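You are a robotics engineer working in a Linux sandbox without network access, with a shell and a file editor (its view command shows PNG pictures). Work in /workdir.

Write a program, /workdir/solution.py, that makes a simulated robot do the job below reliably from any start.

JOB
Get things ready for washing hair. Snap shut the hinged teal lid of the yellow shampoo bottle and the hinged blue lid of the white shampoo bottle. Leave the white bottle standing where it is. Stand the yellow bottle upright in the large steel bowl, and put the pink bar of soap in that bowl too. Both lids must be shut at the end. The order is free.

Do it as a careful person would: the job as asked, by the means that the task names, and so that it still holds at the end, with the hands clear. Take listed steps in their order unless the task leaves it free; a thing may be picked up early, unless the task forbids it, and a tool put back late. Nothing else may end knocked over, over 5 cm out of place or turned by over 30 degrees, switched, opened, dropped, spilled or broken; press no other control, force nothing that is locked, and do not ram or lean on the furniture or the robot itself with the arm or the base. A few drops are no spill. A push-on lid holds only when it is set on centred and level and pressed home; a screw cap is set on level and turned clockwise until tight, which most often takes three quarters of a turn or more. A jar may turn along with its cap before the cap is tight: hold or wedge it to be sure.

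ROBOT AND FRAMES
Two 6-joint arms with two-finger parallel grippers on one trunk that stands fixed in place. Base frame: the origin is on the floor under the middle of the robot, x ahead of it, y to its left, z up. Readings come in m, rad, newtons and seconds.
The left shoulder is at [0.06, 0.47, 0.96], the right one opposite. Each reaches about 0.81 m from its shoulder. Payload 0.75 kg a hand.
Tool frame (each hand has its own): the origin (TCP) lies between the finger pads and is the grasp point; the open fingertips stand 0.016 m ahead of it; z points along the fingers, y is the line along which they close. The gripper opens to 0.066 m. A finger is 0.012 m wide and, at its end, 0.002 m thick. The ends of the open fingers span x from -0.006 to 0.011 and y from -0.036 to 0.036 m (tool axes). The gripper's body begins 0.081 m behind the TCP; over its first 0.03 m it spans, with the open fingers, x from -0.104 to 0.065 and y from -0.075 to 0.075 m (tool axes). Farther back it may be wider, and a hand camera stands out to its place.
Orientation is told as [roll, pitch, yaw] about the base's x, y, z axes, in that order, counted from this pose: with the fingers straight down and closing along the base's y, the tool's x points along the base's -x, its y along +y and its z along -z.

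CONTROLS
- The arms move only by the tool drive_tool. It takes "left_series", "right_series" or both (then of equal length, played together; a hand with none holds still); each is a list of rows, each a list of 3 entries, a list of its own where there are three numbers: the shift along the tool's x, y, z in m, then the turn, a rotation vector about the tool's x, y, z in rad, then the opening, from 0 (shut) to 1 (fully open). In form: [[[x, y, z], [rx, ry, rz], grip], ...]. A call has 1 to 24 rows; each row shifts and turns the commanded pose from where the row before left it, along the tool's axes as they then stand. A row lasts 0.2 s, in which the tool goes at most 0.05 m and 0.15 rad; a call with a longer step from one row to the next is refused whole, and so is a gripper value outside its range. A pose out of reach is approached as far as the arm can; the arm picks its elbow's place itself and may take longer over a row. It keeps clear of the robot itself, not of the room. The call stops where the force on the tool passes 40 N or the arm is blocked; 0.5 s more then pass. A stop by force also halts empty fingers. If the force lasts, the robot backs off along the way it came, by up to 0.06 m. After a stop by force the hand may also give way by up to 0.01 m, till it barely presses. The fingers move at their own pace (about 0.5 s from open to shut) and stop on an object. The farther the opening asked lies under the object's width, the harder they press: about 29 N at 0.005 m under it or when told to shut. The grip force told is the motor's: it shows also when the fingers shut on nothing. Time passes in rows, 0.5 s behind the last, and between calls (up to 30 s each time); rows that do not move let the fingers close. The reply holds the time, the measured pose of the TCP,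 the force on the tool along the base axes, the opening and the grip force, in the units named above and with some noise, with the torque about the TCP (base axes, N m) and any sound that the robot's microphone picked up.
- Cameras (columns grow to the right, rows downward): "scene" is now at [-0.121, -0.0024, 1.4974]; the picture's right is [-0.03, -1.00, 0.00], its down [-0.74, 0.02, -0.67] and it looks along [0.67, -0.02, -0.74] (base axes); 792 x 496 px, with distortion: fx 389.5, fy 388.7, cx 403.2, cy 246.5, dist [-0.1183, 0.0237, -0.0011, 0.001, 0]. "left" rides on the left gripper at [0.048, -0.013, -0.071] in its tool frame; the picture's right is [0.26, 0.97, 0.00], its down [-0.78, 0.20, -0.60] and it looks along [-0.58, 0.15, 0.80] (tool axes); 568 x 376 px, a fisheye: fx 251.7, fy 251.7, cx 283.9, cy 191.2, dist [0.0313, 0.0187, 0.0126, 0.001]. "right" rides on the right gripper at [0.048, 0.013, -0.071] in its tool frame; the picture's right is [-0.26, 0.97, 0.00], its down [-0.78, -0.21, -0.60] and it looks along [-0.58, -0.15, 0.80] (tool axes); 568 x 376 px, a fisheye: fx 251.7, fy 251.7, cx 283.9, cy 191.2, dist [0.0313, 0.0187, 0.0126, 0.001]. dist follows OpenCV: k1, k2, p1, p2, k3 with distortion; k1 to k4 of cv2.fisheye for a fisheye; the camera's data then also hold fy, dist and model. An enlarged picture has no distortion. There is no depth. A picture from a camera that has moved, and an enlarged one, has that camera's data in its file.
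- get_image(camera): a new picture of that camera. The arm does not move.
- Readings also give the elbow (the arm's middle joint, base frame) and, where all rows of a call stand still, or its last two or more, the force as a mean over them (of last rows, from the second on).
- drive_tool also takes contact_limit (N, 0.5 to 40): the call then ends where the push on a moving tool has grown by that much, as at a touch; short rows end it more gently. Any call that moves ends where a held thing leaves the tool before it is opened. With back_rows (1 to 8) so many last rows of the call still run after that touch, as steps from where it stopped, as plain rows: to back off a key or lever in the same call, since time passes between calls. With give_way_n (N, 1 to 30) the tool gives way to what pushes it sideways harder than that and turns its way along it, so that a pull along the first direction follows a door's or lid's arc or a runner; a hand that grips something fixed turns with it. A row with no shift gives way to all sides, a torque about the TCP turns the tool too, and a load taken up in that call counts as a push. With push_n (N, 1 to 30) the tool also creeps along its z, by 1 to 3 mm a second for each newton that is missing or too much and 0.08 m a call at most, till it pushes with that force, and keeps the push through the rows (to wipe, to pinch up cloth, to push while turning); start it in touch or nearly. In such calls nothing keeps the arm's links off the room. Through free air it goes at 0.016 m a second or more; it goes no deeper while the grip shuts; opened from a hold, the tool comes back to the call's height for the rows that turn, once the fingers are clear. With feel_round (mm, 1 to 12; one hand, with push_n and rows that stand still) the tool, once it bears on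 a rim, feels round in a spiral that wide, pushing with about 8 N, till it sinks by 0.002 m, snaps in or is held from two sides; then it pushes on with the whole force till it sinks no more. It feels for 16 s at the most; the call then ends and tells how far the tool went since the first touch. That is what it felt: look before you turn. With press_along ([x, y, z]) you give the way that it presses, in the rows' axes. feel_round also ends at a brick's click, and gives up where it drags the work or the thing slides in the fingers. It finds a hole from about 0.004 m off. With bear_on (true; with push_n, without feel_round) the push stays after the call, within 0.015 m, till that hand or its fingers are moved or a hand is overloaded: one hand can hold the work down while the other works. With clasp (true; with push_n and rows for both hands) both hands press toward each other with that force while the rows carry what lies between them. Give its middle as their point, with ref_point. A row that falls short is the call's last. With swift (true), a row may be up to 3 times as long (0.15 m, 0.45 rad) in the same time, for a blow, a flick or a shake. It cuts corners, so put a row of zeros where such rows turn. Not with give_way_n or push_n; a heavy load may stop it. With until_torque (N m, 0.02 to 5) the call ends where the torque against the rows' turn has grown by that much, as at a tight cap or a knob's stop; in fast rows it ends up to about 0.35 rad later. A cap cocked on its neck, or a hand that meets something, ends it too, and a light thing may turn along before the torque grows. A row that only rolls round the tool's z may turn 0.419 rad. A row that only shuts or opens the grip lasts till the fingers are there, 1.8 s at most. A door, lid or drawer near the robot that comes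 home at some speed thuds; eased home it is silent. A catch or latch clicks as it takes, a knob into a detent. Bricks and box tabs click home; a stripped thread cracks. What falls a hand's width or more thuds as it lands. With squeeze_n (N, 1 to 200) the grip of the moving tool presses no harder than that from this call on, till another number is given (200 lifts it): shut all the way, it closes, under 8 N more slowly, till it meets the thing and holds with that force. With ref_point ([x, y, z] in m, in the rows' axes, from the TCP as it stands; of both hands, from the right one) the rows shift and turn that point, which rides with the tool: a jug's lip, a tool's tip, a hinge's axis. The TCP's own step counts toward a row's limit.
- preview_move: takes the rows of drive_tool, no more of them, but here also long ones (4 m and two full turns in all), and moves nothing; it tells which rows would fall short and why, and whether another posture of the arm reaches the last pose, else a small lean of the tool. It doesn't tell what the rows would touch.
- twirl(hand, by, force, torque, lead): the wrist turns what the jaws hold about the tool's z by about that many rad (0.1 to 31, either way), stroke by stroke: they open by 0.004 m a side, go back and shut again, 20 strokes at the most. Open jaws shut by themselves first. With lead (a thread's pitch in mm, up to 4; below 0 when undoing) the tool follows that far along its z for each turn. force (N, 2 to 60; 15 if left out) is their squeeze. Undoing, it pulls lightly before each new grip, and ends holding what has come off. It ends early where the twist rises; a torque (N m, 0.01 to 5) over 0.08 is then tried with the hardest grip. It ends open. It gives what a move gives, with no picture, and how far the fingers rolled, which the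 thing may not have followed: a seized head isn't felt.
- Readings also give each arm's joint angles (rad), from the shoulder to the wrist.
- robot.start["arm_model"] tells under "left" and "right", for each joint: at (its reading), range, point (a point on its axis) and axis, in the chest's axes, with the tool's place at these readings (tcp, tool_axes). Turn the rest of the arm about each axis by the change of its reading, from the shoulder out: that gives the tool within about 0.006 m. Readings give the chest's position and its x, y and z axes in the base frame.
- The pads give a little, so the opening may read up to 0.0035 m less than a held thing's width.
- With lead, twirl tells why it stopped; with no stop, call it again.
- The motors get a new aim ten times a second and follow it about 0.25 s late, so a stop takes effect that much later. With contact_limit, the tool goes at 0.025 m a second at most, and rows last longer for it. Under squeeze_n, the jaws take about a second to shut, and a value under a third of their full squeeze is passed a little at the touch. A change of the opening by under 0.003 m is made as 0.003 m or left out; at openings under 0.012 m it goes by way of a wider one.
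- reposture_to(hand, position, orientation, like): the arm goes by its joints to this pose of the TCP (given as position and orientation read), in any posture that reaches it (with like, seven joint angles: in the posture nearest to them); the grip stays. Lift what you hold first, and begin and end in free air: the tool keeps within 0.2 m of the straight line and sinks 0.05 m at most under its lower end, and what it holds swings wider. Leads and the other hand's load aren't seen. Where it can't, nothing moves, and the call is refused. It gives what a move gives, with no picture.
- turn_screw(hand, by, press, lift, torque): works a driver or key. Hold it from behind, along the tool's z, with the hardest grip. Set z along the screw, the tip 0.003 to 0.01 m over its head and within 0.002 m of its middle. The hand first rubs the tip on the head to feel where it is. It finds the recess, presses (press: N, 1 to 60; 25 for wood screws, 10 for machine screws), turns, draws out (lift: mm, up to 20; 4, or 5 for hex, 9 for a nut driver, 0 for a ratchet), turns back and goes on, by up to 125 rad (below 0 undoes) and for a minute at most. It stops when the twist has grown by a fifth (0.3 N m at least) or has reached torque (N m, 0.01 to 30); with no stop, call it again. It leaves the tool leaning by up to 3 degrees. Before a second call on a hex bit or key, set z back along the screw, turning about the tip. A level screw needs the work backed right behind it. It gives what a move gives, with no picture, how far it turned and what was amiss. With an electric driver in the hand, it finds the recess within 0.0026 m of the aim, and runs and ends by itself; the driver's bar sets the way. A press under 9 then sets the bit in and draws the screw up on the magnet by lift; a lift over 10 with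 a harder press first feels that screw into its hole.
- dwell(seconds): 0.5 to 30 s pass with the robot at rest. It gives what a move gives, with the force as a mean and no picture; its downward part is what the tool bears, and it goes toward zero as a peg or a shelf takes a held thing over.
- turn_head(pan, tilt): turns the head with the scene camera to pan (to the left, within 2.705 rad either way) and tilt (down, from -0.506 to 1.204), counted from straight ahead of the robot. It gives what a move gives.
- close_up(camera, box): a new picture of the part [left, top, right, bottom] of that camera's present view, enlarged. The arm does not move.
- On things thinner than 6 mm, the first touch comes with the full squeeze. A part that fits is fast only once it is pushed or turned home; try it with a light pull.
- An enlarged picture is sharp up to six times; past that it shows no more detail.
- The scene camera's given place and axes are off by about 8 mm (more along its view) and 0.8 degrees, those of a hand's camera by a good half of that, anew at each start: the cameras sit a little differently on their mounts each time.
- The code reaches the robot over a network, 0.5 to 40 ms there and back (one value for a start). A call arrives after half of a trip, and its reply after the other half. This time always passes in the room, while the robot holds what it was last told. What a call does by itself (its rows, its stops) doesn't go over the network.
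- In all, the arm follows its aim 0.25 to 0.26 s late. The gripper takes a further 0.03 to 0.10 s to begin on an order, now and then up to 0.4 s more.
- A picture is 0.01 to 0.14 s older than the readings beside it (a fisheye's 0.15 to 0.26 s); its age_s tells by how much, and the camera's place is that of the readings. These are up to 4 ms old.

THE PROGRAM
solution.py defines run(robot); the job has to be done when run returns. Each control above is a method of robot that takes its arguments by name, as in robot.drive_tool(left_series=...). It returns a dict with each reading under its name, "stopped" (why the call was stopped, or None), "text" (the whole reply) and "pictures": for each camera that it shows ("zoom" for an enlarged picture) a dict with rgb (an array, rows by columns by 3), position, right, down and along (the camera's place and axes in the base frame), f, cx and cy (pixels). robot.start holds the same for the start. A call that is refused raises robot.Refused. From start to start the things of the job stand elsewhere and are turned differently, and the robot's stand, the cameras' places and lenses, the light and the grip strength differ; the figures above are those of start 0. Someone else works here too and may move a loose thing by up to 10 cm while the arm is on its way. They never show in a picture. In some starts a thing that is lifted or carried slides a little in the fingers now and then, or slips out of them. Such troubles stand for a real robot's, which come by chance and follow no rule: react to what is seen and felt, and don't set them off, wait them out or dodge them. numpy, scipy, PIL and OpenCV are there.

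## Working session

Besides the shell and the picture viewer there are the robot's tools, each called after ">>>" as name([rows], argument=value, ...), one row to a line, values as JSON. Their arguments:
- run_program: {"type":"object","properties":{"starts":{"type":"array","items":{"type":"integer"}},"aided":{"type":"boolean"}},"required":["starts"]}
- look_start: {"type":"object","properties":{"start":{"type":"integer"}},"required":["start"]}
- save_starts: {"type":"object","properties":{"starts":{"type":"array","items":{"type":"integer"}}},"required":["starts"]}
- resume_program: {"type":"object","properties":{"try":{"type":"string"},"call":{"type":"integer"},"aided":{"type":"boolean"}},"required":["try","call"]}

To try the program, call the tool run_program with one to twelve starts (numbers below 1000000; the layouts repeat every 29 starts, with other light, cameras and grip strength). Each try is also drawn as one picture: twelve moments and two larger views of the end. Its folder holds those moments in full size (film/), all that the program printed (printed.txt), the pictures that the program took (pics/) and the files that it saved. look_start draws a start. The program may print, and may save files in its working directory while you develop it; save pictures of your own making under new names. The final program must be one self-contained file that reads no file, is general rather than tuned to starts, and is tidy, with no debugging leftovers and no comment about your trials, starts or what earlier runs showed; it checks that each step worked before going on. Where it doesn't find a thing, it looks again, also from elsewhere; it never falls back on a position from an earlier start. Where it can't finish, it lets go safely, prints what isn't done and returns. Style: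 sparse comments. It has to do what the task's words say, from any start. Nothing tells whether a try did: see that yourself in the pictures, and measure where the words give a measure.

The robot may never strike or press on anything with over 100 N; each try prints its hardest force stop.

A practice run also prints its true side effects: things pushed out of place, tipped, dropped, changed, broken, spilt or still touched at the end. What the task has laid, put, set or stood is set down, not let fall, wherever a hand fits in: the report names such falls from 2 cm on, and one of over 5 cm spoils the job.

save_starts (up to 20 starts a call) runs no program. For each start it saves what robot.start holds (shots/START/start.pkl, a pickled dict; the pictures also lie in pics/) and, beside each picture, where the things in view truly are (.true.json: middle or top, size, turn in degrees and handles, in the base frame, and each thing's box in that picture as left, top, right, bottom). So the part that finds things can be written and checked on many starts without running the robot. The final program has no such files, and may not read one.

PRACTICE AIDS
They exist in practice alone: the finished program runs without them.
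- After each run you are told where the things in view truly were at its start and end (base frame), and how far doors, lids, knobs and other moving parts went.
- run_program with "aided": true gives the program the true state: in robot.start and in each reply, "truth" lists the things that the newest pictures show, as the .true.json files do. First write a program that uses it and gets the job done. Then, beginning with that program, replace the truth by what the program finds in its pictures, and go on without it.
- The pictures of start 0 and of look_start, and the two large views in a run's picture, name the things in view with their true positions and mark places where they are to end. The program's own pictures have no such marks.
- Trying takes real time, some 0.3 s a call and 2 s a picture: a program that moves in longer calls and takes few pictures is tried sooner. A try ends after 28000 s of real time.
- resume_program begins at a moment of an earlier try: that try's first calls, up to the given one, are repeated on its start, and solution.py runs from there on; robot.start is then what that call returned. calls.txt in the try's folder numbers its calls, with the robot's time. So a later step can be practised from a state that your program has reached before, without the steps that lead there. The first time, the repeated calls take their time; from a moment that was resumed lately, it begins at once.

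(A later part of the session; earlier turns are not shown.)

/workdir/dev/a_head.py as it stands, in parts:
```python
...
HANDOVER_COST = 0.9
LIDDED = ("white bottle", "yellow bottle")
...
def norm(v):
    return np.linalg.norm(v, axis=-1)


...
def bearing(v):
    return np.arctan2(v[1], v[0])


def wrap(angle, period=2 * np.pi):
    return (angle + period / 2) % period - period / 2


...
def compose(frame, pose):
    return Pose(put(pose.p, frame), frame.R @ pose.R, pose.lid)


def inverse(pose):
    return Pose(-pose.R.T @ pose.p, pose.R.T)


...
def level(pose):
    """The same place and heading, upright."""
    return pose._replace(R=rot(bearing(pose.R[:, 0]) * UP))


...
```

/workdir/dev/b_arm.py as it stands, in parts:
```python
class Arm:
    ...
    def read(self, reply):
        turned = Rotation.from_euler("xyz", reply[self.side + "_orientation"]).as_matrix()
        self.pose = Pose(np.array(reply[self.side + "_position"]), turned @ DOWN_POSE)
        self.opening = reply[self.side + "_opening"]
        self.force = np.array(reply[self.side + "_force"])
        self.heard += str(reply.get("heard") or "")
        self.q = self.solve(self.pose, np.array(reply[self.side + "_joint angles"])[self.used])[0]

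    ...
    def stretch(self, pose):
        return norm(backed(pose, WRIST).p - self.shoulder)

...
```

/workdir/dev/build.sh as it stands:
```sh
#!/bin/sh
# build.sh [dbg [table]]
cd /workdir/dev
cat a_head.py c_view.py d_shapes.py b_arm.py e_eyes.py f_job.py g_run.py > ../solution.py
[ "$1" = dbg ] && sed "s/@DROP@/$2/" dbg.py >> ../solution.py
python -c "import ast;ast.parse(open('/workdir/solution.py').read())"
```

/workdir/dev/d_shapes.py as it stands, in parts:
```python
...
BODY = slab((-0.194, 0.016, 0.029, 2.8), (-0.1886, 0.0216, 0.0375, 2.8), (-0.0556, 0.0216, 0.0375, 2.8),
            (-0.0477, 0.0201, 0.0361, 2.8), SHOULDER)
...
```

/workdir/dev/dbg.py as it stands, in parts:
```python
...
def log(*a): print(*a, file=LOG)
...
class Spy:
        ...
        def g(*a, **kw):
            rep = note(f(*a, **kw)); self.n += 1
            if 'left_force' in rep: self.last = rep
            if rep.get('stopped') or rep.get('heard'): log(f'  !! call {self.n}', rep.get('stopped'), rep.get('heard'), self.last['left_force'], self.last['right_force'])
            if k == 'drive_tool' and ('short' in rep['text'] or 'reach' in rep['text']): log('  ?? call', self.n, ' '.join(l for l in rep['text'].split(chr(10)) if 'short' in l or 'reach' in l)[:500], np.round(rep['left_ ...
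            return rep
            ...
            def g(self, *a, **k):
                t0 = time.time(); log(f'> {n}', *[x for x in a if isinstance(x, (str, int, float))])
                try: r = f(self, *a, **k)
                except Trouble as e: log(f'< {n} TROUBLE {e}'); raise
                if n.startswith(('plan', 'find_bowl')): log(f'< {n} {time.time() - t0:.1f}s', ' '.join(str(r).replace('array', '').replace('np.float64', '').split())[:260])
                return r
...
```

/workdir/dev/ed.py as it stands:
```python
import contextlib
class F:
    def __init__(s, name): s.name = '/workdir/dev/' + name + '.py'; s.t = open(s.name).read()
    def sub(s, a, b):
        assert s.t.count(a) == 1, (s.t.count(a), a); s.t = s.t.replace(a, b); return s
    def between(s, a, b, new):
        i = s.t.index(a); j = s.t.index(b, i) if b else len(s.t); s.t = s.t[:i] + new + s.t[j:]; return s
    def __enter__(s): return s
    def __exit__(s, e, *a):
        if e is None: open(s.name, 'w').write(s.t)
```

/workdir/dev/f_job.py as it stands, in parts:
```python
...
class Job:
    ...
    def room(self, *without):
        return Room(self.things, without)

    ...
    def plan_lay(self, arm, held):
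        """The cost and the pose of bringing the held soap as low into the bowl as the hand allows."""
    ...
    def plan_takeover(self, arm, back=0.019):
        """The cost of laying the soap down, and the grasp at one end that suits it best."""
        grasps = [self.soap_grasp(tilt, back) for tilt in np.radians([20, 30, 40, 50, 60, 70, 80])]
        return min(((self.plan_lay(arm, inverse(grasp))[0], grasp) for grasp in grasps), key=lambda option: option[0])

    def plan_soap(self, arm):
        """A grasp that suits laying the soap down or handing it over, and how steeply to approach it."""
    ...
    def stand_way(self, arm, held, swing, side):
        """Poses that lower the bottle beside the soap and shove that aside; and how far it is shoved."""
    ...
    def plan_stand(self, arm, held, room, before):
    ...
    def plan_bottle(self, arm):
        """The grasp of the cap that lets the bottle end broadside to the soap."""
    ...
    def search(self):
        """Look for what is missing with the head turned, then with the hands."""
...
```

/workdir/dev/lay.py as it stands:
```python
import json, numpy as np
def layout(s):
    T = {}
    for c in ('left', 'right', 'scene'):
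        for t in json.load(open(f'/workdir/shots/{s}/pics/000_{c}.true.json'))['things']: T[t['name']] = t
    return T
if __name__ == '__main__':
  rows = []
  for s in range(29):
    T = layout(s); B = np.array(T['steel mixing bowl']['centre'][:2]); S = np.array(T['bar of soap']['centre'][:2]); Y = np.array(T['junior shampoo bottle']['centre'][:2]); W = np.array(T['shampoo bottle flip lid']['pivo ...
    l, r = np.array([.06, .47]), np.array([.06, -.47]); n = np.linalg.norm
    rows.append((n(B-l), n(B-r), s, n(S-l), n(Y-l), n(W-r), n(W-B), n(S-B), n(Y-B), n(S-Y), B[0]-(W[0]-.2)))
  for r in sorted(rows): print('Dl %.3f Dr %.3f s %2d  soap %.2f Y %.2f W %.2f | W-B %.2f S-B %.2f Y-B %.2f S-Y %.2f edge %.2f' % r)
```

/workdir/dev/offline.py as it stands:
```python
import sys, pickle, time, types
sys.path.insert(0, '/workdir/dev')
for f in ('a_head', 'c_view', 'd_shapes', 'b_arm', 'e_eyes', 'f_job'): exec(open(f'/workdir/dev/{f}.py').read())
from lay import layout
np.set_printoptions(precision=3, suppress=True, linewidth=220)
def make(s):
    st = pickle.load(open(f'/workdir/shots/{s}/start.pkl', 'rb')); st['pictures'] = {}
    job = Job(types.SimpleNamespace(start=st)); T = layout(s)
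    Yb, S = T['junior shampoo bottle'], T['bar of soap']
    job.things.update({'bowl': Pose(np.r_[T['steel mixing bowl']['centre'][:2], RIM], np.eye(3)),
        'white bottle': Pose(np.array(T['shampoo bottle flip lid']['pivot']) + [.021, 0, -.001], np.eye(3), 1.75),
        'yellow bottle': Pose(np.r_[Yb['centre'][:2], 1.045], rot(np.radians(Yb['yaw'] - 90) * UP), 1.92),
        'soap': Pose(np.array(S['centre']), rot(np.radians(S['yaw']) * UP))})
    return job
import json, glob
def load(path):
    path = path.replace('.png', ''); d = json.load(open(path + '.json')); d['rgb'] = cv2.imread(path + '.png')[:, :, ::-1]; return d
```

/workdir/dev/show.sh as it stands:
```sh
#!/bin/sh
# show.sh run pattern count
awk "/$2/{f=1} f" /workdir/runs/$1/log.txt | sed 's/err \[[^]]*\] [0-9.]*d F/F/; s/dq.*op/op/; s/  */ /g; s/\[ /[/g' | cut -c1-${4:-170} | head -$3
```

```bash
cd /workdir/dev; ./show.sh 042_start178 "> lay_soap" 70 210 | grep -v "fit.*white\|take_stock"
```

```text
> lay_soap
 #94 r t=126.0 to [0.523 -0.103 1.031] F [-24. -20. -11.] q [0.69 0. 1.45 0. ] op 0.0524 s[0.538, -0.09, 1.018] y-144 t172
 fit32 soap q=1.00 p [0.535 -0.091 1.019] yaw 38 up [-2.5 -1. ] lid 0 moved [-2.2 1.1 0.7] | err [-3.2 -1.2 1.3] 1.8d lid 0 0.0s
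 survey: missing [] score 0.59 shift [0.004 -0.012 -0.015] bowl err [3. 2.] 
 #98 r t=129.0 to [0.538 -0.091 0.9 ] F [4. 3. 6.] q [1.06 0. 0.98 -0. ] op 0.0524 s[0.552, -0.078, 0.89] y-143 t173
 #99 r t=130.5 to [0.538 -0.091 0.875] F [1. 2. 8.] q [1.11 0. 0.91 -0. ] op 0.0524 s[0.552, -0.079, 0.871] y-142 t172 b[0.536, -0.092, 0.912] y91 t0
> release
 #100 grip 1.0 0.0659 0.1 s[0.55, -0.083, 0.869] y-143 t180
 #101 r t=133.6 to [0.538 -0.091 0.9 ] F [-2. -1. -8.] q [1.07 -0. 0.98 -0. ] op 0.0659 
 fit33 soap q=1.00 p [0.547 -0.085 0.873] yaw 38 up [-3.6 3.2] lid 0 moved [-4.1 -4.4 2.1] | err [-3. -1.7 4.1] 1.3d lid 0 0.0s
 #103 r t=135.9 to [0.533 -0.095 1.029] F [-24. -19. -10.] q [0.69 0.01 1.39 -0. ] op 0.0659 
 #105 r t=144.8 to [0.25 -0.52 1.2 ] F [8. -1. 9.] q [1.51 0.01 2.06 -0.27] op 0.0659 
 fit35 yellow bottle q=0.99 p [0.613 0.211 1.051] yaw -110 up [-0.9 -0.4] lid 2 moved [-1.2 -0.4 0.7] | err [-7.1 -1.9 5.5] 1.7d lid -0.0 0.2s
 fit36 soap q=0.78 p [0.549 -0.081 0.874] yaw 38 up [-3.1 4.4] lid 0 moved [1.8 3.6 0.7] | err [-0.6 2.3 4.8] 1.5d lid 0 0.0s
 fit37 soap q=0.78 p [0.549 -0.081 0.874] yaw 38 up [-3.1 4.4] lid 0 moved [1.8 3.6 0.7] | err [-0.6 2.3 4.8] 1.5d lid 0 0.1s
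 survey: missing [] score 0.70 shift [0.004 -0.012 -0.015] bowl err [2. 1.] 
> take_bottle
> plan_bottle
< plan_bottle 2.2s Pose(p=([0.001, 0.001, -0.003]), R=([[-0.346, -0.648, 0.679], [-0.294, 0.762, 0.577], [-0.891, 0. , -0.454]]), lid=0.0)
 #111 l t=152.1 to [0.591 0.273 1.081] F [-15. 2. -2.] q [1.31 1.11 1.14 -1.5 ] op 0.0659 
 fit38 yellow bottle q=0.96 p [0.624 0.215 1.052] yaw -112 up [-2.5 1.9] lid 2 moved [11.1 4.2 1.8] | err [4.1 2.3 7.3] 0.6d lid -0.0 0.1s
 fit39 yellow bottle q=0.98 p [0.623 0.216 1.052] yaw -112 up [-2.4 2. ] lid 2 moved [-0. 0.1 2.4] | err [3.3 3. 7. ] 0.5d lid -0.0 0.0s
 #114 l t=153.5 to [0.615 0.24 1.06 ] F [-22. 4. -4.] q [1.16 1.11 1.12 -1.47] op 0.0659 
 fit40 yellow bottle q=0.77 p [0.622 0.217 1.05 ] yaw -114 up [-1.6 1.3] lid 2 moved [-0.3 0.8 1.2] | err [2.3 4.4 5.5] -1.6d lid -0.0 0.1s
 #116 l t=154.8 to [0.622 0.216 1.047] F [-24. 4. -4.] q [1.08 1.1 1.11 -1.47] op 0.0659 
> grasp yellow bottle
 #117 grip 0.0 0.0393 26.0 
 #118 l t=157.7 to [0.623 0.217 1.065] F [-5. 0. -12.] q [1.03 1.06 1.15 -1.41] op 0.0393 y[0.619, 0.214, 0.96] y-22 t1
 fit41 yellow bottle q=0.89 p [0.62 0.219 1.064] yaw -115 up [-2.7 3.9] lid 2 moved [-1.7 1.9 1.2] | err [-0.2 6.4 5.6] -2.9d lid -0.0 0.1s
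 #120 l t=160.5 to [0.581 0.223 1.19 ] F [-2. -1. -14.] q [0.84 0.98 1.32 -1.12] op 0.0393 y[0.581, 0.22, 1.091] y-22 t0
> stand_bottle
 #121 l t=164.0 to [0.477 -0.013 1.184] F [-18. 24. -19.] q [0.82 -0.01 0.87 0.03] op 0.0393 y[0.472, -0.012, 1.093] y4 t4
 fit42 yellow bottle q=0.83 p [0.474 -0.013 1.192] yaw -89 up [-0.5 -0.6] lid 2 moved [0.3 0.6 -0.5] | err [-2.7 3.5 -0.3] -3.1d lid -0.0 0.0s
 survey: missing [] score 0.64 shift [0.004 -0.012 -0.015] bowl err [2. 1.] 
 fit43 yellow bottle q=0.73 p [0.475 -0.017 1.184] yaw -91 up [-1.5 -2.6] lid 2 moved [1.1 -3.9 -6.1] | err [-1.6 -0.4 -8.4] -5.1d lid -0.0 0.0s
 #127 l t=167.0 to [0.498 -0.036 1.12 ] F [4. -6. 6.] q [0.93 0.02 0.67 0.05] op 0.0393 y[0.492, -0.038, 1.026] y5 t4
 #128 l t=168.6 to [0.498 -0.036 1.096] F [22. -24. 5.] q [1.03 -0.01 0.57 0.07] op 0.0393 y[0.491, -0.04, 1.0] y5 t3
 #129 l t=171.9 to [0.527 -0.072 1.055] F [-23. 26. -10.] q [0.78 0.04 0.61 0.04] op 0.0393 s[0.561, -0.103, 0.869] y-123 t169 y[0.513, -0.076, 0.968] y4 t5
> undo_turn
 fit44 yellow bottle q=0.76 p [0.521 -0.073 1.065] yaw -89 up [3.7 -0.5] lid 2 moved [-0.2 -1. -0.6] | err [-1.3 4.7 0.1] -2.3d lid -0.0 0.0s
 #131 l t=173.1 to [0.527 -0.072 1.056] F [24. -31. 1.] q [0.89 0.03 0.47 0.04] op 0.0393 s[0.563, -0.106, 0.869] y-118 t168 y[0.517, -0.074, 0.96] y4 t6 b[0.536, -0.093, 0.912] y91 t0
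 #132 nudge [527.7 -71.5 1050.6] [24. -29. 2.] s[0.563, -0.106, 0.869] y-117 t169 y[0.517, -0.074, 0.958] y4 t6
 #133 nudge [528. -71.6 1050.3] [22. -28. 4.] s[0.563, -0.106, 0.869] y-118 t169
 #134 nudge [528.2 -71.4 1050.1] [22. -26. 4.] 
> let_go
> release
 #135 grip 1.0 0.0655 0.1 y[0.523, -0.075, 0.954] y10 t9
 fit45 yellow bottle q=0.86 p [0.539 -0.078 1.052] yaw -80 up [6.6 -2.5] lid 2 moved [12.7 -4.7 -0.5] | err [1.6 3.8 0.2] -0.1d lid -0.0 0.0s
 #137 l t=179.1 to [0.49 -0.024 1.102] F [16. -18. 3.] q [1.21 0.07 0.4 0. ] op 0.0655 
 #138 l t=183.8 to [0.25 0.52 1.2 ] F [10. 2. 11.] q [1.51 0.02 2.05 -0.29] op 0.0655 
 fit47 yellow bottle q=0.93 p [0.539 -0.08 1.052] yaw -81 up [0.6 -2.1] lid 0 moved [-0.3 -2. -0.5] | err [1.3 1.8 -0.3] -0.7d lid -0.0 0.2s
 fit48 soap q=0.62 p [0.557 -0.127 0.872] yaw 29 up [-20.4 16.1] lid 0 moved [9.4 -42.9 -1.2] | err [-5.8 -21.4 2.9] -33.5d lid 0 0.0s
 fit49 soap q=0.49 p [0.552 -0.137 0.866] yaw 20 up [13.2 -15.3] lid 0 moved [4.6 -52.1 -7.3] | err [-10.5 -30.6 -3.3] -41.7d lid 0 0.1s
 survey: missing [] score 0.70 shift [0.004 -0.012 -0.015] bowl err [3. 2.] 
```

View /workdir/runs/042_start178/film.png

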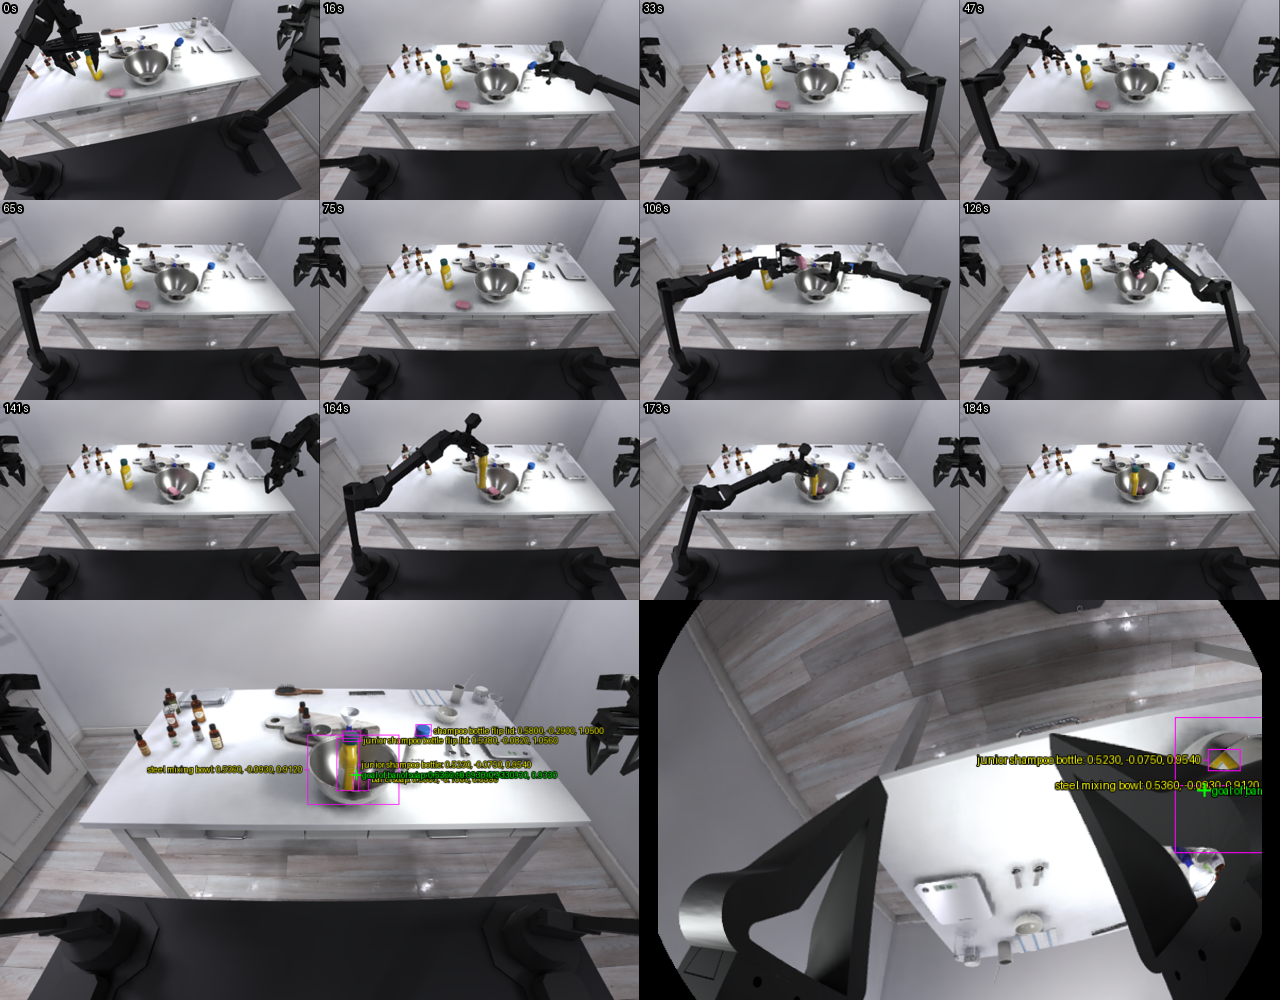

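```bash
cd /workdir/dev; cat > an_final.py <<'EOF'
import sys, glob, re, numpy as np
def up(l): return np.array(re.search(r' up \[([^]]*)\]', l).group(1).split(), float)
def pos(l): return np.array(re.search(r' p \[([^]]*)\]', l).group(1).split(), float)
def last(L, key):
    for l in L[::-1]:
        m = re.search(key + r'\[([^]]*)\] y(-?\d+) t(\d+)', l)
        if m: return np.array(m.group(1).split(','), float), int(m.group(2)), int(m.group(3))
rows = []
for f in sorted(sum([glob.glob('/workdir/runs/' + p + '/log.txt') for p in sys.argv[1:]], [])):
    L = open(f).read().split('\n'); I = [i for i, l in enumerate(L) if l.startswith('> stand_bottle')]
    if not I: continue
    S = L[I[-1]:]; J = [i for i, l in enumerate(S) if l.startswith('> let_go')]
    if not J or not last(L, ' y'): continue
    fits = [l for l in S[:J[0]] if 'fit' in l and 'yellow' in l and ' up ' in l]; after = [l for l in S[J[0]:] if 'fit' in l and 'yellow' in l and ' up ' in l]
    if len(fits) < 2 or not after: continue
    est = up(after[0]) + up(fits[1]) - up(fits[0]); y, s, b = last(L, ' y'), last(L, ' s'), last(L, ' b')
    s0 = last(L[:I[-1]], ' s'); k = [i for i, l in enumerate(S) if l.startswith(('> undo', '  #')) ]
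    pre = last(L[:I[-1] + J[0]], ' y')
    rows.append((int(f.split('start')[1].split('/')[0]) % 29, f.split('/')[-2].replace('_start', '_'), f'est {np.hypot(*est):.1f} true {y[2]} pre {pre[2]} off {np.hypot(*(y[0] - b[0])[:2]) * 1e3:.0f} mism {abs((y[1] - s0[1] + 90) % 180 - 90)} soapt {min(s[2], 180 - s[2])} scene {np.hypot(*up(after[-1])):.0f}'))
for r in sorted(rows): print(*r)
EOF
python an_final.py '029_start1[2-4]*' '03[2-4]*' '042*' | paste - - | column -t -s $'\t'
```

```text
bash: column: command not found
```

```bash
cd /workdir/dev; python an_final.py '029_start1[2-4]*' '03[2-4]*' '042*'
```

```text
0 034_174 est 8.6 true 0 pre 2 off 22 mism 4 soapt 2 scene 0
1 042_175 est 1.7 true 0 pre 4 off 23 mism 20 soapt 7 scene 1
2 042_176 est 3.0 true 0 pre 3 off 23 mism 9 soapt 6 scene 1
3 042_177 est 3.3 true 0 pre 3 off 33 mism 15 soapt 11 scene 1
4 029_120 est 1.3 true 0 pre 3 off 25 mism 10 soapt 0 scene 1
4 032_149 est 2.2 true 0 pre 4 off 28 mism 27 soapt 11 scene 0
4 042_178 est 7.2 true 9 pre 6 off 22 mism 27 soapt 11 scene 2
5 032_150 est 3.0 true 0 pre 2 off 27 mism 1 soapt 3 scene 1
5 042_179 est 3.4 true 0 pre 1 off 23 mism 2 soapt 8 scene 0
6 032_151 est 7.9 true 0 pre 2 off 32 mism 12 soapt 2 scene 1
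6 042_180 est 7.0 true 0 pre 2 off 34 mism 1 soapt 1 scene 1
7 032_152 est 2.7 true 0 pre 1 off 32 mism 5 soapt 5 scene 1
7 042_181 est 3.9 true 0 pre 2 off 22 mism 4 soapt 5 scene 0
8 029_124 est 1.3 true 0 pre 3 off 27 mism 9 soapt 4 scene 6
8 032_153 est 3.7 true 0 pre 2 off 34 mism 3 soapt 3 scene 1
9 032_154 est 11.7 true 0 pre 2 off 35 mism 8 soapt 0 scene 0
10 029_126 est 0.3 true 0 pre 4 off 26 mism 11 soapt 6 scene 2
10 032_155 est 2.8 true 0 pre 2 off 24 mism 1 soapt 2 scene 1
10 042_126 est 9.3 true 0 pre 4 off 24 mism 4 soapt 0 scene 1
11 032_156 est 20.3 true 0 pre 8 off 28 mism 1 soapt 0 scene 1
12 032_157 est 6.5 true 0 pre 3 off 27 mism 23 soapt 11 scene 1
12 033_157 est 2.3 true 0 pre 2 off 23 mism 12 soapt 10 scene 0
13 032_158 est 0.3 true 0 pre 1 off 25 mism 8 soapt 8 scene 1
13 033_158 est 1.5 true 0 pre 2 off 23 mism 19 soapt 6 scene 1
13 034_158 est 1.8 true 0 pre 2 off 25 mism 13 soapt 7 scene 1
14 032_159 est 6.2 true 0 pre 2 off 31 mism 6 soapt 5 scene 1
15 032_160 est 2.2 true 0 pre 1 off 24 mism 9 soapt 2 scene 1
16 033_161 est 1.6 true 0 pre 1 off 34 mism 9 soapt 5 scene 1
17 029_133 est 4.1 true 0 pre 1 off 28 mism 2 soapt 1 scene 2
17 033_162 est 2.5 true 0 pre 3 off 26 mism 2 soapt 1 scene 1
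18 033_163 est 2.5 true 0 pre 3 off 24 mism 5 soapt 7 scene 0
19 033_164 est 6.2 true 0 pre 5 off 26 mism 13 soapt 6 scene 1
19 042_164 est 2.4 true 0 pre 4 off 23 mism 6 soapt 11 scene 2
20 034_165 est 5.0 true 0 pre 5 off 25 mism 4 soapt 12 scene 1
21 034_166 est 1.9 true 0 pre 4 off 28 mism 6 soapt 1 scene 0
22 034_167 est 6.4 true 0 pre 3 off 25 mism 25 soapt 11 scene 1
23 029_139 est 1.7 true 0 pre 1 off 23 mism 8 soapt 5 scene 4
23 034_168 est 3.7 true 0 pre 4 off 29 mism 14 soapt 0 scene 1
24 029_140 est 0.2 true 0 pre 2 off 22 mism 9 soapt 11 scene 3
24 034_169 est 2.4 true 0 pre 2 off 22 mism 5 soapt 7 scene 5
25 029_141 est 2.7 true 0 pre 1 off 22 mism 24 soapt 0 scene 0
25 034_170 est 4.2 true 0 pre 1 off 23 mism 23 soapt 4 scene 0
26 029_142 est 3.9 true 0 pre 2 off 34 mism 4 soapt 0 scene 1
26 034_171 est 2.7 true 0 pre 3 off 31 mism 2 soapt 0 scene 1
27 029_143 est 1.7 true 0 pre 1 off 22 mism 20 soapt 8 scene 1
27 034_172 est 4.1 true 0 pre 0 off 22 mism 11 soapt 0 scene 0
27 042_201 est 7.5 true 0 pre 3 off 29 mism 4 soapt 4 scene 55
28 029_144 est 1.0 true 0 pre 0 off 22 mism 13 soapt 5 scene 2
28 034_173 est 1.4 true 0 pre 1 off 1 mism 44 soapt 0 scene 0
28 042_173 est 2.2 true 0 pre 2 off 23 mism 11 soapt 0 scene 0
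28 042_202 est 1.6 true 0 pre 2 off 22 mism 6 soapt 8 scene 1
```

```bash
cd /workdir/dev; cat > t_stand.py <<'EOF'
from offline import *
from multiprocessing import Pool
def one(s):
    job = make(s)
    for n in LIDDED: job.things[n] = job.things[n]._replace(lid=0.0)
    arm, other = job.left, job.right
    held = inverse(job.plan_soap(arm)[0])
    if job.plan_takeover(other)[0] + HANDOVER_COST + .2 < job.plan_lay(arm, held)[0]: held = inverse(job.plan_takeover(other)[1]); goal = job.plan_lay(other, held)[1]
    else: goal = job.plan_lay(arm, held)[1]
    soap = level(compose(goal, held)); d = (soap.p - job.things['bowl'].p) * [1, 1, 0]
    job.things['soap'] = soap._replace(p=np.r_[(job.things['bowl'].p + d * min(1, .015 / (norm(d) + 1e-9)))[:2], .869])
    try: g = job.plan_bottle(arm)
    except Trouble as t: return f'{s} {t}'
    held = inverse(g); c, plan = job.plan_stand(arm, held, job.room('yellow bottle'), []); way, shove = job.stand_way(arm, held, *plan); b = compose(way[-1], held)
    return f"{s}: c{c:.1f} m{abs(np.degrees(wrap(bearing(b.R[:, 1]) - bearing(soap.R[:, 0]), np.pi))):.0f} f{norm((b.p - job.things['bowl'].p)[:2]) * 1e3:.0f} sh{shove * 1e3:.0f} st{arm.stretch(way[-1]) * 1e3:.0f} t{np.degrees(np.arccos(-g.R[2, 2])):.0f} |"
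with Pool(8) as p: print(*p.map(one, range(29)))
EOF
python t_stand.py; cat > /tmp/e.py <<'EOF'
from ed import F
with F('f_job') as f:
    f.sub('        final, way = min(entry, 0.021), []\n', '''        # The whole foot has to end well within the flat of the floor.
        final, way = min(entry, 0.035 - (BODY[:32] @ R.T @ away).max()), []
''')
EOF
PYTHONPATH=. python /tmp/e.py; echo; python t_stand.py
```

```text
0: c1.8 m4 f21 sh37 st518 t63 | 1: c1.7 m6 f21 sh37 st543 t63 | 2: c1.8 m5 f21 sh37 st504 t63 | 3: c2.0 m9 f21 sh38 st531 t63 | 4: c2.5 m41 f21 sh47 st568 t63 | 5: c2.3 m4 f21 sh37 st570 t63 | 6: c1.8 m2 f21 sh37 st526 t63 | 7: c1.5 m1 f21 sh37 st493 t56 | 8: c1.7 m19 f21 sh41 st502 t56 | 9: c2.1 m8 f21 sh38 st535 t63 | 10: c1.8 m2 f21 sh37 st527 t63 | 11: c1.9 m7 f21 sh38 st530 t63 | 12: c1.8 m9 f21 sh38 st515 t63 | 13: c2.0 m2 f21 sh37 st560 t63 | 14: c1.8 m10 f21 sh38 st514 t63 | 15: c1.8 m8 f21 sh38 st514 t63 | 16: c1.8 m10 f21 sh38 st513 t63 | 17: c1.8 m11 f21 sh39 st521 t56 | 18: c2.1 m2 f21 sh37 st561 t63 | 19: c1.6 m3 f21 sh37 st508 t56 | 20: c1.8 m4 f21 sh37 st518 t63 | 21: c2.1 m8 f21 sh38 st560 t63 | 22: c2.6 m12 f21 sh39 st573 t70 | 23: c1.6 m4 f21 sh37 st511 t56 | 24: c1.8 m2 f21 sh37 st519 t63 | 25: c2.0 m34 f21 sh45 st539 t63 | 26: c1.6 m10 f21 sh38 st499 t56 | 27: c2.3 m1 f21 sh37 st550 t63 | 28: c2.2 m13 f21 sh39 st564 t63 |

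0: c1.9 m4 f19 sh39 st518 t63 | 1: c1.8 m6 f18 sh40 st545 t63 | 2: c1.9 m5 f18 sh40 st523 t56 | 3: c2.1 m9 f18 sh41 st531 t63 | 4: c3.2 m41 f10 sh58 st578 t63 | 5: c2.4 m4 f19 sh39 st572 t63 | 6: c1.9 m2 f19 sh39 st526 t63 | 7: c1.6 m1 f19 sh39 st493 t56 | 8: c1.9 m19 f15 sh47 st501 t56 | 9: c2.2 m8 f18 sh41 st535 t63 | 10: c1.9 m2 f19 sh39 st527 t63 | 11: c2.1 m7 f18 sh40 st530 t63 | 12: c2.0 m9 f18 sh42 st515 t63 | 13: c2.1 m2 f19 sh39 st562 t63 | 14: c1.9 m5 f18 sh40 st514 t63 | 15: c1.9 m8 f18 sh41 st514 t63 | 16: c2.0 m10 f18 sh42 st513 t63 | 17: c1.8 m4 f19 sh40 st521 t56 | 18: c2.2 m2 f19 sh39 st563 t63 | 19: c1.7 m3 f19 sh39 st507 t56 | 20: c1.9 m4 f19 sh39 st518 t63 | 21: c2.2 m8 f18 sh41 st563 t63 | 22: c2.7 m3 f19 sh39 st575 t70 | 23: c1.7 m4 f19 sh39 st511 t56 | 24: c1.9 m2 f19 sh39 st519 t63 | 25: c2.1 m19 f15 sh47 st545 t63 | 26: c1.6 m5 f19 sh40 st499 t56 | 27: c2.4 m1 f19 sh39 st550 t63 | 28: c2.4 m13 f17 sh43 st568 t63 |
```

```bash
cd /workdir/dev; ./build.sh dbg
```

```text
(no output)
```

>>> run_program(starts=[178,207,236,199,182,196,187,192], aided=true)

```text
start 178: the program ran to its end; ended at 194 s after 149 calls; force stops 1, the hardest at 40 N; side effects: none; picture: runs/043_start178/film.png
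truly, at the start (base frame, m): shampoo bottle flip lid middle [0.552, -0.29, 1.066], turned to 100.0 degrees (shut 0.0, open 150.0); junior shampoo bottle flip lid middle [0.632, 0.242, 1.064], turned to 110.0 degrees (shut 0.0, open 150.0); junior shampoo bottle middle [0.62, 0.213, 0.947], turned -22.0 degrees; steel mixing bowl middle [0.535, -0.093, 0.912], turned 90.0 degrees; bar of soap middle [0.443, 0.101, 0.865], turned -104.0 degrees
truly, at the end (base frame, m): shampoo bottle flip lid middle [0.58, -0.29, 1.05], turned to -0.0 degrees (shut 0.0, open 150.0); junior shampoo bottle flip lid middle [0.515, -0.075, 1.054], turned to -0.0 degrees (shut 0.0, open 150.0); junior shampoo bottle middle [0.515, -0.075, 0.951], turned 13.0 degrees; steel mixing bowl middle [0.535, -0.093, 0.912], turned 90.0 degrees; bar of soap middle [0.557, -0.114, 0.869], turned -135.0 degrees
truly, parts that move: shampoo bottle flip lid turns from 0 (shut) to 150 (open) degrees: 100 at the start, -0 to 100 on the way, -0 at the end; junior shampoo bottle flip lid turns from 0 (shut) to 150 (open) degrees: 110 at the start, -0 to 110 on the way, -0 at the end; right table drawer slides from 0 (shut) to 320 (open) mm: 0 at the start, 0 to 0 on the way, 0 at the end; left bulb wall of the blue bottle slides from 0 (shut) to 4 (open) mm: -0 at the start, -0 to -0 on the way, -0 at the end; right bulb wall of the blue bottle slides from 0 (shut) to 4 (open) mm: -0 at the start, -0 to -0 on the way, -0 at the end; left table drawer slides from 0 (shut) to 320 (open) mm: 0 at the start, 0 to 0 on the way, 0 at the end; left bulb wall of the serum bottle slides from 0 (shut) to 4 (open) mm: -0 at the start, -0 to -0 on the way, -0 at the end
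Done.

start 207: the program ran to its end; ended at 249 s after 200 calls; force stops 3, the hardest at 40 N; side effects: none; picture: runs/043_start207/film.png
truly, at the start (base frame, m): shampoo bottle flip lid middle [0.552, -0.29, 1.066], turned to 100.0 degrees (shut 0.0, open 150.0); junior shampoo bottle flip lid middle [0.632, 0.242, 1.064], turned to 110.0 degrees (shut 0.0, open 150.0); junior shampoo bottle middle [0.62, 0.213, 0.947], turned -22.0 degrees; steel mixing bowl middle [0.535, -0.093, 0.912], turned 90.0 degrees; bar of soap middle [0.443, 0.101, 0.865], turned -104.0 degrees; shampoo bottle middle [0.58, -0.29, 0.947], turned 90.0 degrees
truly, at the end (base frame, m): shampoo bottle flip lid middle [0.58, -0.29, 1.05], turned to -0.0 degrees (shut 0.0, open 150.0); junior shampoo bottle flip lid middle [0.515, -0.076, 1.054], turned to -0.0 degrees (shut 0.0, open 150.0); junior shampoo bottle middle [0.514, -0.076, 0.951], turned 14.0 degrees; steel mixing bowl middle [0.535, -0.093, 0.912], turned 90.0 degrees; bar of soap middle [0.557, -0.114, 0.869], turned -135.0 degrees
truly, parts that move: shampoo bottle flip lid turns from 0 (shut) to 150 (open) degrees: 100 at the start, 0 to 100 on the way, -0 at the end; junior shampoo bottle flip lid turns from 0 (shut) to 150 (open) degrees: 110 at the start, -0 to 110 on the way, -0 at the end; right table drawer slides from 0 (shut) to 320 (open) mm: 0 at the start, 0 to 0 on the way, 0 at the end; left bulb wall of the blue bottle slides from 0 (shut) to 4 (open) mm: -0 at the start, -0 to -0 on the way, -0 at the end; right bulb wall of the blue bottle slides from 0 (shut) to 4 (open) mm: -0 at the start, -0 to -0 on the way, -0 at the end; left table drawer slides from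 0 (shut) to 320 (open) mm: 0 at the start, 0 to 0 on the way, 0 at the end; left bulb wall of the serum bottle slides from 0 (shut) to 4 (open) mm: -0 at the start, -0 to -0 on the way, -0 at the end
Trouble: the yellow bottle's lid did not click
Trouble: the yellow bottle's lid did not click
Done.

start 236: the program ran to its end; ended at 285 s after 238 calls; force stops 5, the hardest at 40 N; side effects: none; picture: runs/043_start236/film.png
truly, at the start (base frame, m): shampoo bottle flip lid middle [0.552, -0.29, 1.066], turned to 100.0 degrees (shut 0.0, open 150.0); junior shampoo bottle flip lid middle [0.632, 0.242, 1.064], turned to 110.0 degrees (shut 0.0, open 150.0); junior shampoo bottle middle [0.62, 0.213, 0.947], turned -22.0 degrees; steel mixing bowl middle [0.535, -0.093, 0.912], turned 90.0 degrees; bar of soap middle [0.443, 0.101, 0.865], turned -104.0 degrees; shampoo bottle middle [0.58, -0.29, 0.947], turned 90.0 degrees
truly, at the end (base frame, m): shampoo bottle flip lid middle [0.58, -0.29, 1.05], turned to -0.0 degrees (shut 0.0, open 150.0); junior shampoo bottle flip lid middle [0.524, -0.073, 1.056], turned to 5.2 degrees (shut 0.0, open 150.0); junior shampoo bottle middle [0.524, -0.073, 0.951], turned 29.0 degrees; steel mixing bowl middle [0.535, -0.093, 0.912], turned 90.0 degrees; bar of soap middle [0.555, -0.115, 0.869], turned -137.0 degrees
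truly, parts that move: shampoo bottle flip lid turns from 0 (shut) to 150 (open) degrees: 100 at the start, -0 to 100 on the way, -0 at the end; junior shampoo bottle flip lid turns from 0 (shut) to 150 (open) degrees: 110 at the start, 3.4 to 110 on the way, 5.2 at the end; right table drawer slides from 0 (shut) to 320 (open) mm: 0 at the start, 0 to 0 on the way, 0 at the end; right bulb wall of the blue bottle slides from 0 (shut) to 4 (open) mm: -0 at the start, -0 to -0 on the way, -0 at the end; left bulb wall of the blue bottle slides from 0 (shut) to 4 (open) mm: -0 at the start, -0 to -0 on the way, -0 at the end; left table drawer slides from 0 (shut) to 320 (open) mm: 0 at the start, 0 to 0 on the way, 0 at the end; left bulb wall of the serum bottle slides from 0 (shut) to 4 (open) mm: -0 at the start, -0 to -0 on the way, -0 at the end
Trouble: the yellow bottle's lid did not click
Trouble: the yellow bottle's lid did not click
Trouble: the yellow bottle's lid did not click
Trouble: the yellow bottle's lid did not click
Trouble: the yellow bottle's lid did not click
Not done: snap the yellow bottle's lid shut

start 199: the program ran to its end; ended at 214 s after 159 calls; force stops 0; side effects: none; picture: runs/043_start199/film.png
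truly, at the start (base frame, m): shampoo bottle flip lid middle [0.552, -0.29, 1.066], turned to 100.0 degrees (shut 0.0, open 150.0); junior shampoo bottle flip lid middle [0.661, 0.319, 1.064], turned to 110.0 degrees (shut 0.0, open 150.0); junior shampoo bottle middle [0.646, 0.291, 0.947], turned -29.0 degrees; steel mixing bowl middle [0.54, -0.048, 0.912], turned 168.0 degrees; bar of soap middle [0.503, 0.225, 0.865], turned 91.0 degrees; shampoo bottle middle [0.58, -0.29, 0.947], turned 90.0 degrees
truly, at the end (base frame, m): shampoo bottle flip lid middle [0.58, -0.29, 1.05], turned to -0.0 degrees (shut 0.0, open 150.0); junior shampoo bottle flip lid middle [0.526, -0.031, 1.054], turned to -0.0 degrees (shut 0.0, open 150.0); junior shampoo bottle middle [0.526, -0.032, 0.951], turned -114.0 degrees; steel mixing bowl middle [0.541, -0.047, 0.912], turned 168.0 degrees; bar of soap middle [0.57, -0.059, 0.869], turned 68.0 degrees
truly, parts that move: shampoo bottle flip lid turns from 0 (shut) to 150 (open) degrees: 100 at the start, -0 to 100 on the way, -0 at the end; junior shampoo bottle flip lid turns from 0 (shut) to 150 (open) degrees: 110 at the start, -0 to 110 on the way, -0 at the end; right table drawer slides from 0 (shut) to 320 (open) mm: 0 at the start, 0 to 0 on the way, 0 at the end; right bulb wall of the blue bottle slides from 0 (shut) to 4 (open) mm: -0 at the start, -0 to -0 on the way, -0 at the end; left bulb wall of the blue bottle slides from 0 (shut) to 4 (open) mm: -0 at the start, -0 to -0 on the way, -0 at the end; left bulb wall of the serum bottle slides from 0 (shut) to 4 (open) mm: -0 at the start, -0 to -0 on the way, -0 at the end; left table drawer slides from 0 (shut) to 320 (open) mm: 0 at the start, 0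 to 0 on the way, 0 at the end
Trouble: the yellow bottle slid down in the fingers
Done.

start 182: the program ran to its end; ended at 165 s after 130 calls; force stops 0; side effects: none; picture: runs/043_start182/film.png
truly, at the start (base frame, m): shampoo bottle flip lid middle [0.502, -0.19, 1.066], turned to 100.0 degrees (shut 0.0, open 150.0); junior shampoo bottle flip lid middle [0.581, 0.283, 1.064], turned to 110.0 degrees (shut 0.0, open 150.0); junior shampoo bottle middle [0.608, 0.267, 0.947], turned 59.0 degrees; steel mixing bowl middle [0.52, 0.05, 0.912], turned -90.0 degrees; bar of soap middle [0.425, 0.391, 0.865], turned -58.0 degrees; shampoo bottle middle [0.53, -0.19, 0.947], turned 90.0 degrees
truly, at the end (base frame, m): shampoo bottle flip lid middle [0.53, -0.19, 1.05], turned to -0.0 degrees (shut 0.0, open 150.0); junior shampoo bottle flip lid middle [0.51, 0.027, 1.054], turned to 0.0 degrees (shut 0.0, open 150.0); junior shampoo bottle middle [0.511, 0.027, 0.951], turned -31.0 degrees; steel mixing bowl middle [0.52, 0.05, 0.912], turned -90.0 degrees; bar of soap middle [0.53, 0.076, 0.869], turned -22.0 degrees
truly, parts that move: shampoo bottle flip lid turns from 0 (shut) to 150 (open) degrees: 100 at the start, -0 to 100 on the way, -0 at the end; junior shampoo bottle flip lid turns from 0 (shut) to 150 (open) degrees: 110 at the start, -0 to 110 on the way, 0 at the end; right table drawer slides from 0 (shut) to 320 (open) mm: 0 at the start, 0 to 0 on the way, 0 at the end; left bulb wall of the blue bottle slides from 0 (shut) to 4 (open) mm: -0 at the start, -0 to -0 on the way, -0 at the end; right bulb wall of the blue bottle slides from 0 (shut) to 4 (open) mm: -0 at the start, -0 to -0 on the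 way, -0 at the end; left table drawer slides from 0 (shut) to 320 (open) mm: 0 at the start, 0 to 0 on the way, 0 at the end; left bulb wall of the serum bottle slides from 0 (shut) to 4 (open) mm: -0 at the start, -0 to -0 on the way, -0 at the end
Done.

start 196: the program ran to its end; ended at 191 s after 143 calls; force stops 0; side effects: none; picture: runs/043_start196/film.png
truly, at the start (base frame, m): shampoo bottle flip lid middle [0.602, -0.34, 1.066], turned to 100.0 degrees (shut 0.0, open 150.0); junior shampoo bottle flip lid middle [0.546, 0.238, 1.064], turned to 110.0 degrees (shut 0.0, open 150.0); junior shampoo bottle middle [0.568, 0.26, 0.947], turned 135.0 degrees; steel mixing bowl middle [0.561, -0.099, 0.912], turned -14.0 degrees; bar of soap middle [0.49, 0.145, 0.865], turned -112.0 degrees; shampoo bottle middle [0.63, -0.34, 0.947], turned 90.0 degrees
truly, at the end (base frame, m): shampoo bottle flip lid middle [0.63, -0.34, 1.05], turned to -0.0 degrees (shut 0.0, open 150.0); junior shampoo bottle flip lid middle [0.546, -0.081, 1.054], turned to -0.0 degrees (shut 0.0, open 150.0); junior shampoo bottle middle [0.546, -0.08, 0.951], turned 37.0 degrees; steel mixing bowl middle [0.561, -0.099, 0.912], turned -14.0 degrees; bar of soap middle [0.584, -0.117, 0.869], turned -128.0 degrees
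truly, parts that move: shampoo bottle flip lid turns from 0 (shut) to 150 (open) degrees: 100 at the start, -0 to 100 on the way, -0 at the end; junior shampoo bottle flip lid turns from 0 (shut) to 150 (open) degrees: 110 at the start, 0 to 110 on the way, -0 at the end; right table drawer slides from 0 (shut) to 320 (open) mm: 0 at the start, 0 to 0 on the way, 0 at the end; left bulb wall of the blue bottle slides from 0 (shut) to 4 (open) mm: -0 at the start, -0 to -0 on the way, -0 at the end; left table drawer slides from 0 (shut) to 320 (open) mm: 0 at the start, 0 to 0 on the way, 0 at the end; left bulb wall of the serum bottle slides from 0 (shut) to 4 (open) mm: -0 at the start, -0 to -0 on the way, -0 at the end; right bulb wall of the serum bottle slides from 0 (shut) to 4 (open) mm: -0 at the start, -0 to -0 on the way, -0 at the end; right bulb wall of the blue bottle slides from 0 (shut) to 4 (open) mm: -0 at the start, -0 to -0 on the way, -0 at the end
Done.

start 187: the program ran to its end; ended at 184 s after 140 calls; force stops 0; side effects: none; picture: runs/043_start187/film.png
truly, at the start (base frame, m): shampoo bottle flip lid middle [0.552, -0.29, 1.066], turned to 100.0 degrees (shut 0.0, open 150.0); junior shampoo bottle flip lid middle [0.546, 0.279, 1.064], turned to 110.0 degrees (shut 0.0, open 150.0); junior shampoo bottle middle [0.577, 0.287, 0.947], turned 104.0 degrees; steel mixing bowl middle [0.511, -0.101, 0.912], turned -86.0 degrees; bar of soap middle [0.463, 0.213, 0.865], turned -130.0 degrees; shampoo bottle middle [0.58, -0.29, 0.947], turned 90.0 degrees
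truly, at the end (base frame, m): shampoo bottle flip lid middle [0.579, -0.29, 1.05], turned to -0.0 degrees (shut 0.0, open 150.0); junior shampoo bottle flip lid middle [0.501, -0.081, 1.054], turned to -0.0 degrees (shut 0.0, open 150.0); junior shampoo bottle middle [0.5, -0.08, 0.951], turned 47.0 degrees; steel mixing bowl middle [0.511, -0.101, 0.912], turned -86.0 degrees; bar of soap middle [0.534, -0.12, 0.869], turned 49.0 degrees
truly, parts that move: shampoo bottle flip lid turns from 0 (shut) to 150 (open) degrees: 100 at the start, 0 to 100 on the way, -0 at the end; junior shampoo bottle flip lid turns from 0 (shut) to 150 (open) degrees: 110 at the start, -0 to 110 on the way, -0 at the end; right table drawer slides from 0 (shut) to 320 (open) mm: 0 at the start, 0 to 0 on the way, 0 at the end; left bulb wall of the blue bottle slides from 0 (shut) to 4 (open) mm: -0 at the start, -0 to -0 on the way, -0 at the end; right bulb wall of the blue bottle slides from 0 (shut) to 4 (open) mm: -0 at the start, -0 to -0 on the way, -0 at the end; left table drawer slides from 0 (shut) to 320 (open) mm: 0 at the start, 0 to 0 on the way, 0 at the end; left bulb wall of the serum bottle slides from 0 (shut) to 4 (open) mm: -0 at the start, -0 to -0 on the way, -0 at the end
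Done.

start 192: the program ran to its end; ended at 240 s after 184 calls; force stops 0; side effects: none; picture: runs/043_start192/film.png
truly, at the start (base frame, m): shampoo bottle flip lid middle [0.602, -0.24, 1.066], turned to 100.0 degrees (shut 0.0, open 150.0); junior shampoo bottle flip lid middle [0.631, 0.308, 1.064], turned to 110.0 degrees (shut 0.0, open 150.0); junior shampoo bottle middle [0.634, 0.277, 0.947], turned 5.0 degrees; steel mixing bowl middle [0.602, -0.018, 0.912], turned 3.0 degrees; bar of soap middle [0.487, 0.325, 0.865], turned -114.0 degrees
truly, at the end (base frame, m): shampoo bottle flip lid middle [0.629, -0.24, 1.05], turned to -0.0 degrees (shut 0.0, open 150.0); junior shampoo bottle flip lid middle [0.634, 0.276, 1.05], turned to -0.0 degrees (shut 0.0, open 150.0); junior shampoo bottle middle [0.634, 0.277, 0.947], turned 5.0 degrees; steel mixing bowl middle [0.604, -0.017, 0.912], turned 3.0 degrees; bar of soap middle [0.616, -0.007, 0.869], turned 38.0 degrees
truly, parts that move: shampoo bottle flip lid turns from 0 (shut) to 150 (open) degrees: 100 at the start, -0 to 100 on the way, -0 at the end; junior shampoo bottle flip lid turns from 0 (shut) to 150 (open) degrees: 110 at the start, 0 to 110 on the way, -0 at the end; right table drawer slides from 0 (shut) to 320 (open) mm: 0 at the start, 0 to 0 on the way, 0 at the end; left table drawer slides from 0 (shut) to 320 (open) mm: 0 at the start, 0 to 0 on the way, 0 at the end; left bulb wall of the serum bottle slides from 0 (shut) to 4 (open) mm: -0 at the start, -0 to -0 on the way, -0 at the end; left bulb wall of the blue bottle slides from 0 (shut) to 4 (open) mm: -0 at the start, -0 to -0 on the way, -0 at the end
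Trouble: the left arm cannot reach there
Trouble: the left arm cannot reach there
Trouble: the left arm cannot reach there
Trouble: the left arm cannot reach there
Trouble: the left arm cannot reach there
Not done: stand the yellow bottle in the bowl
```

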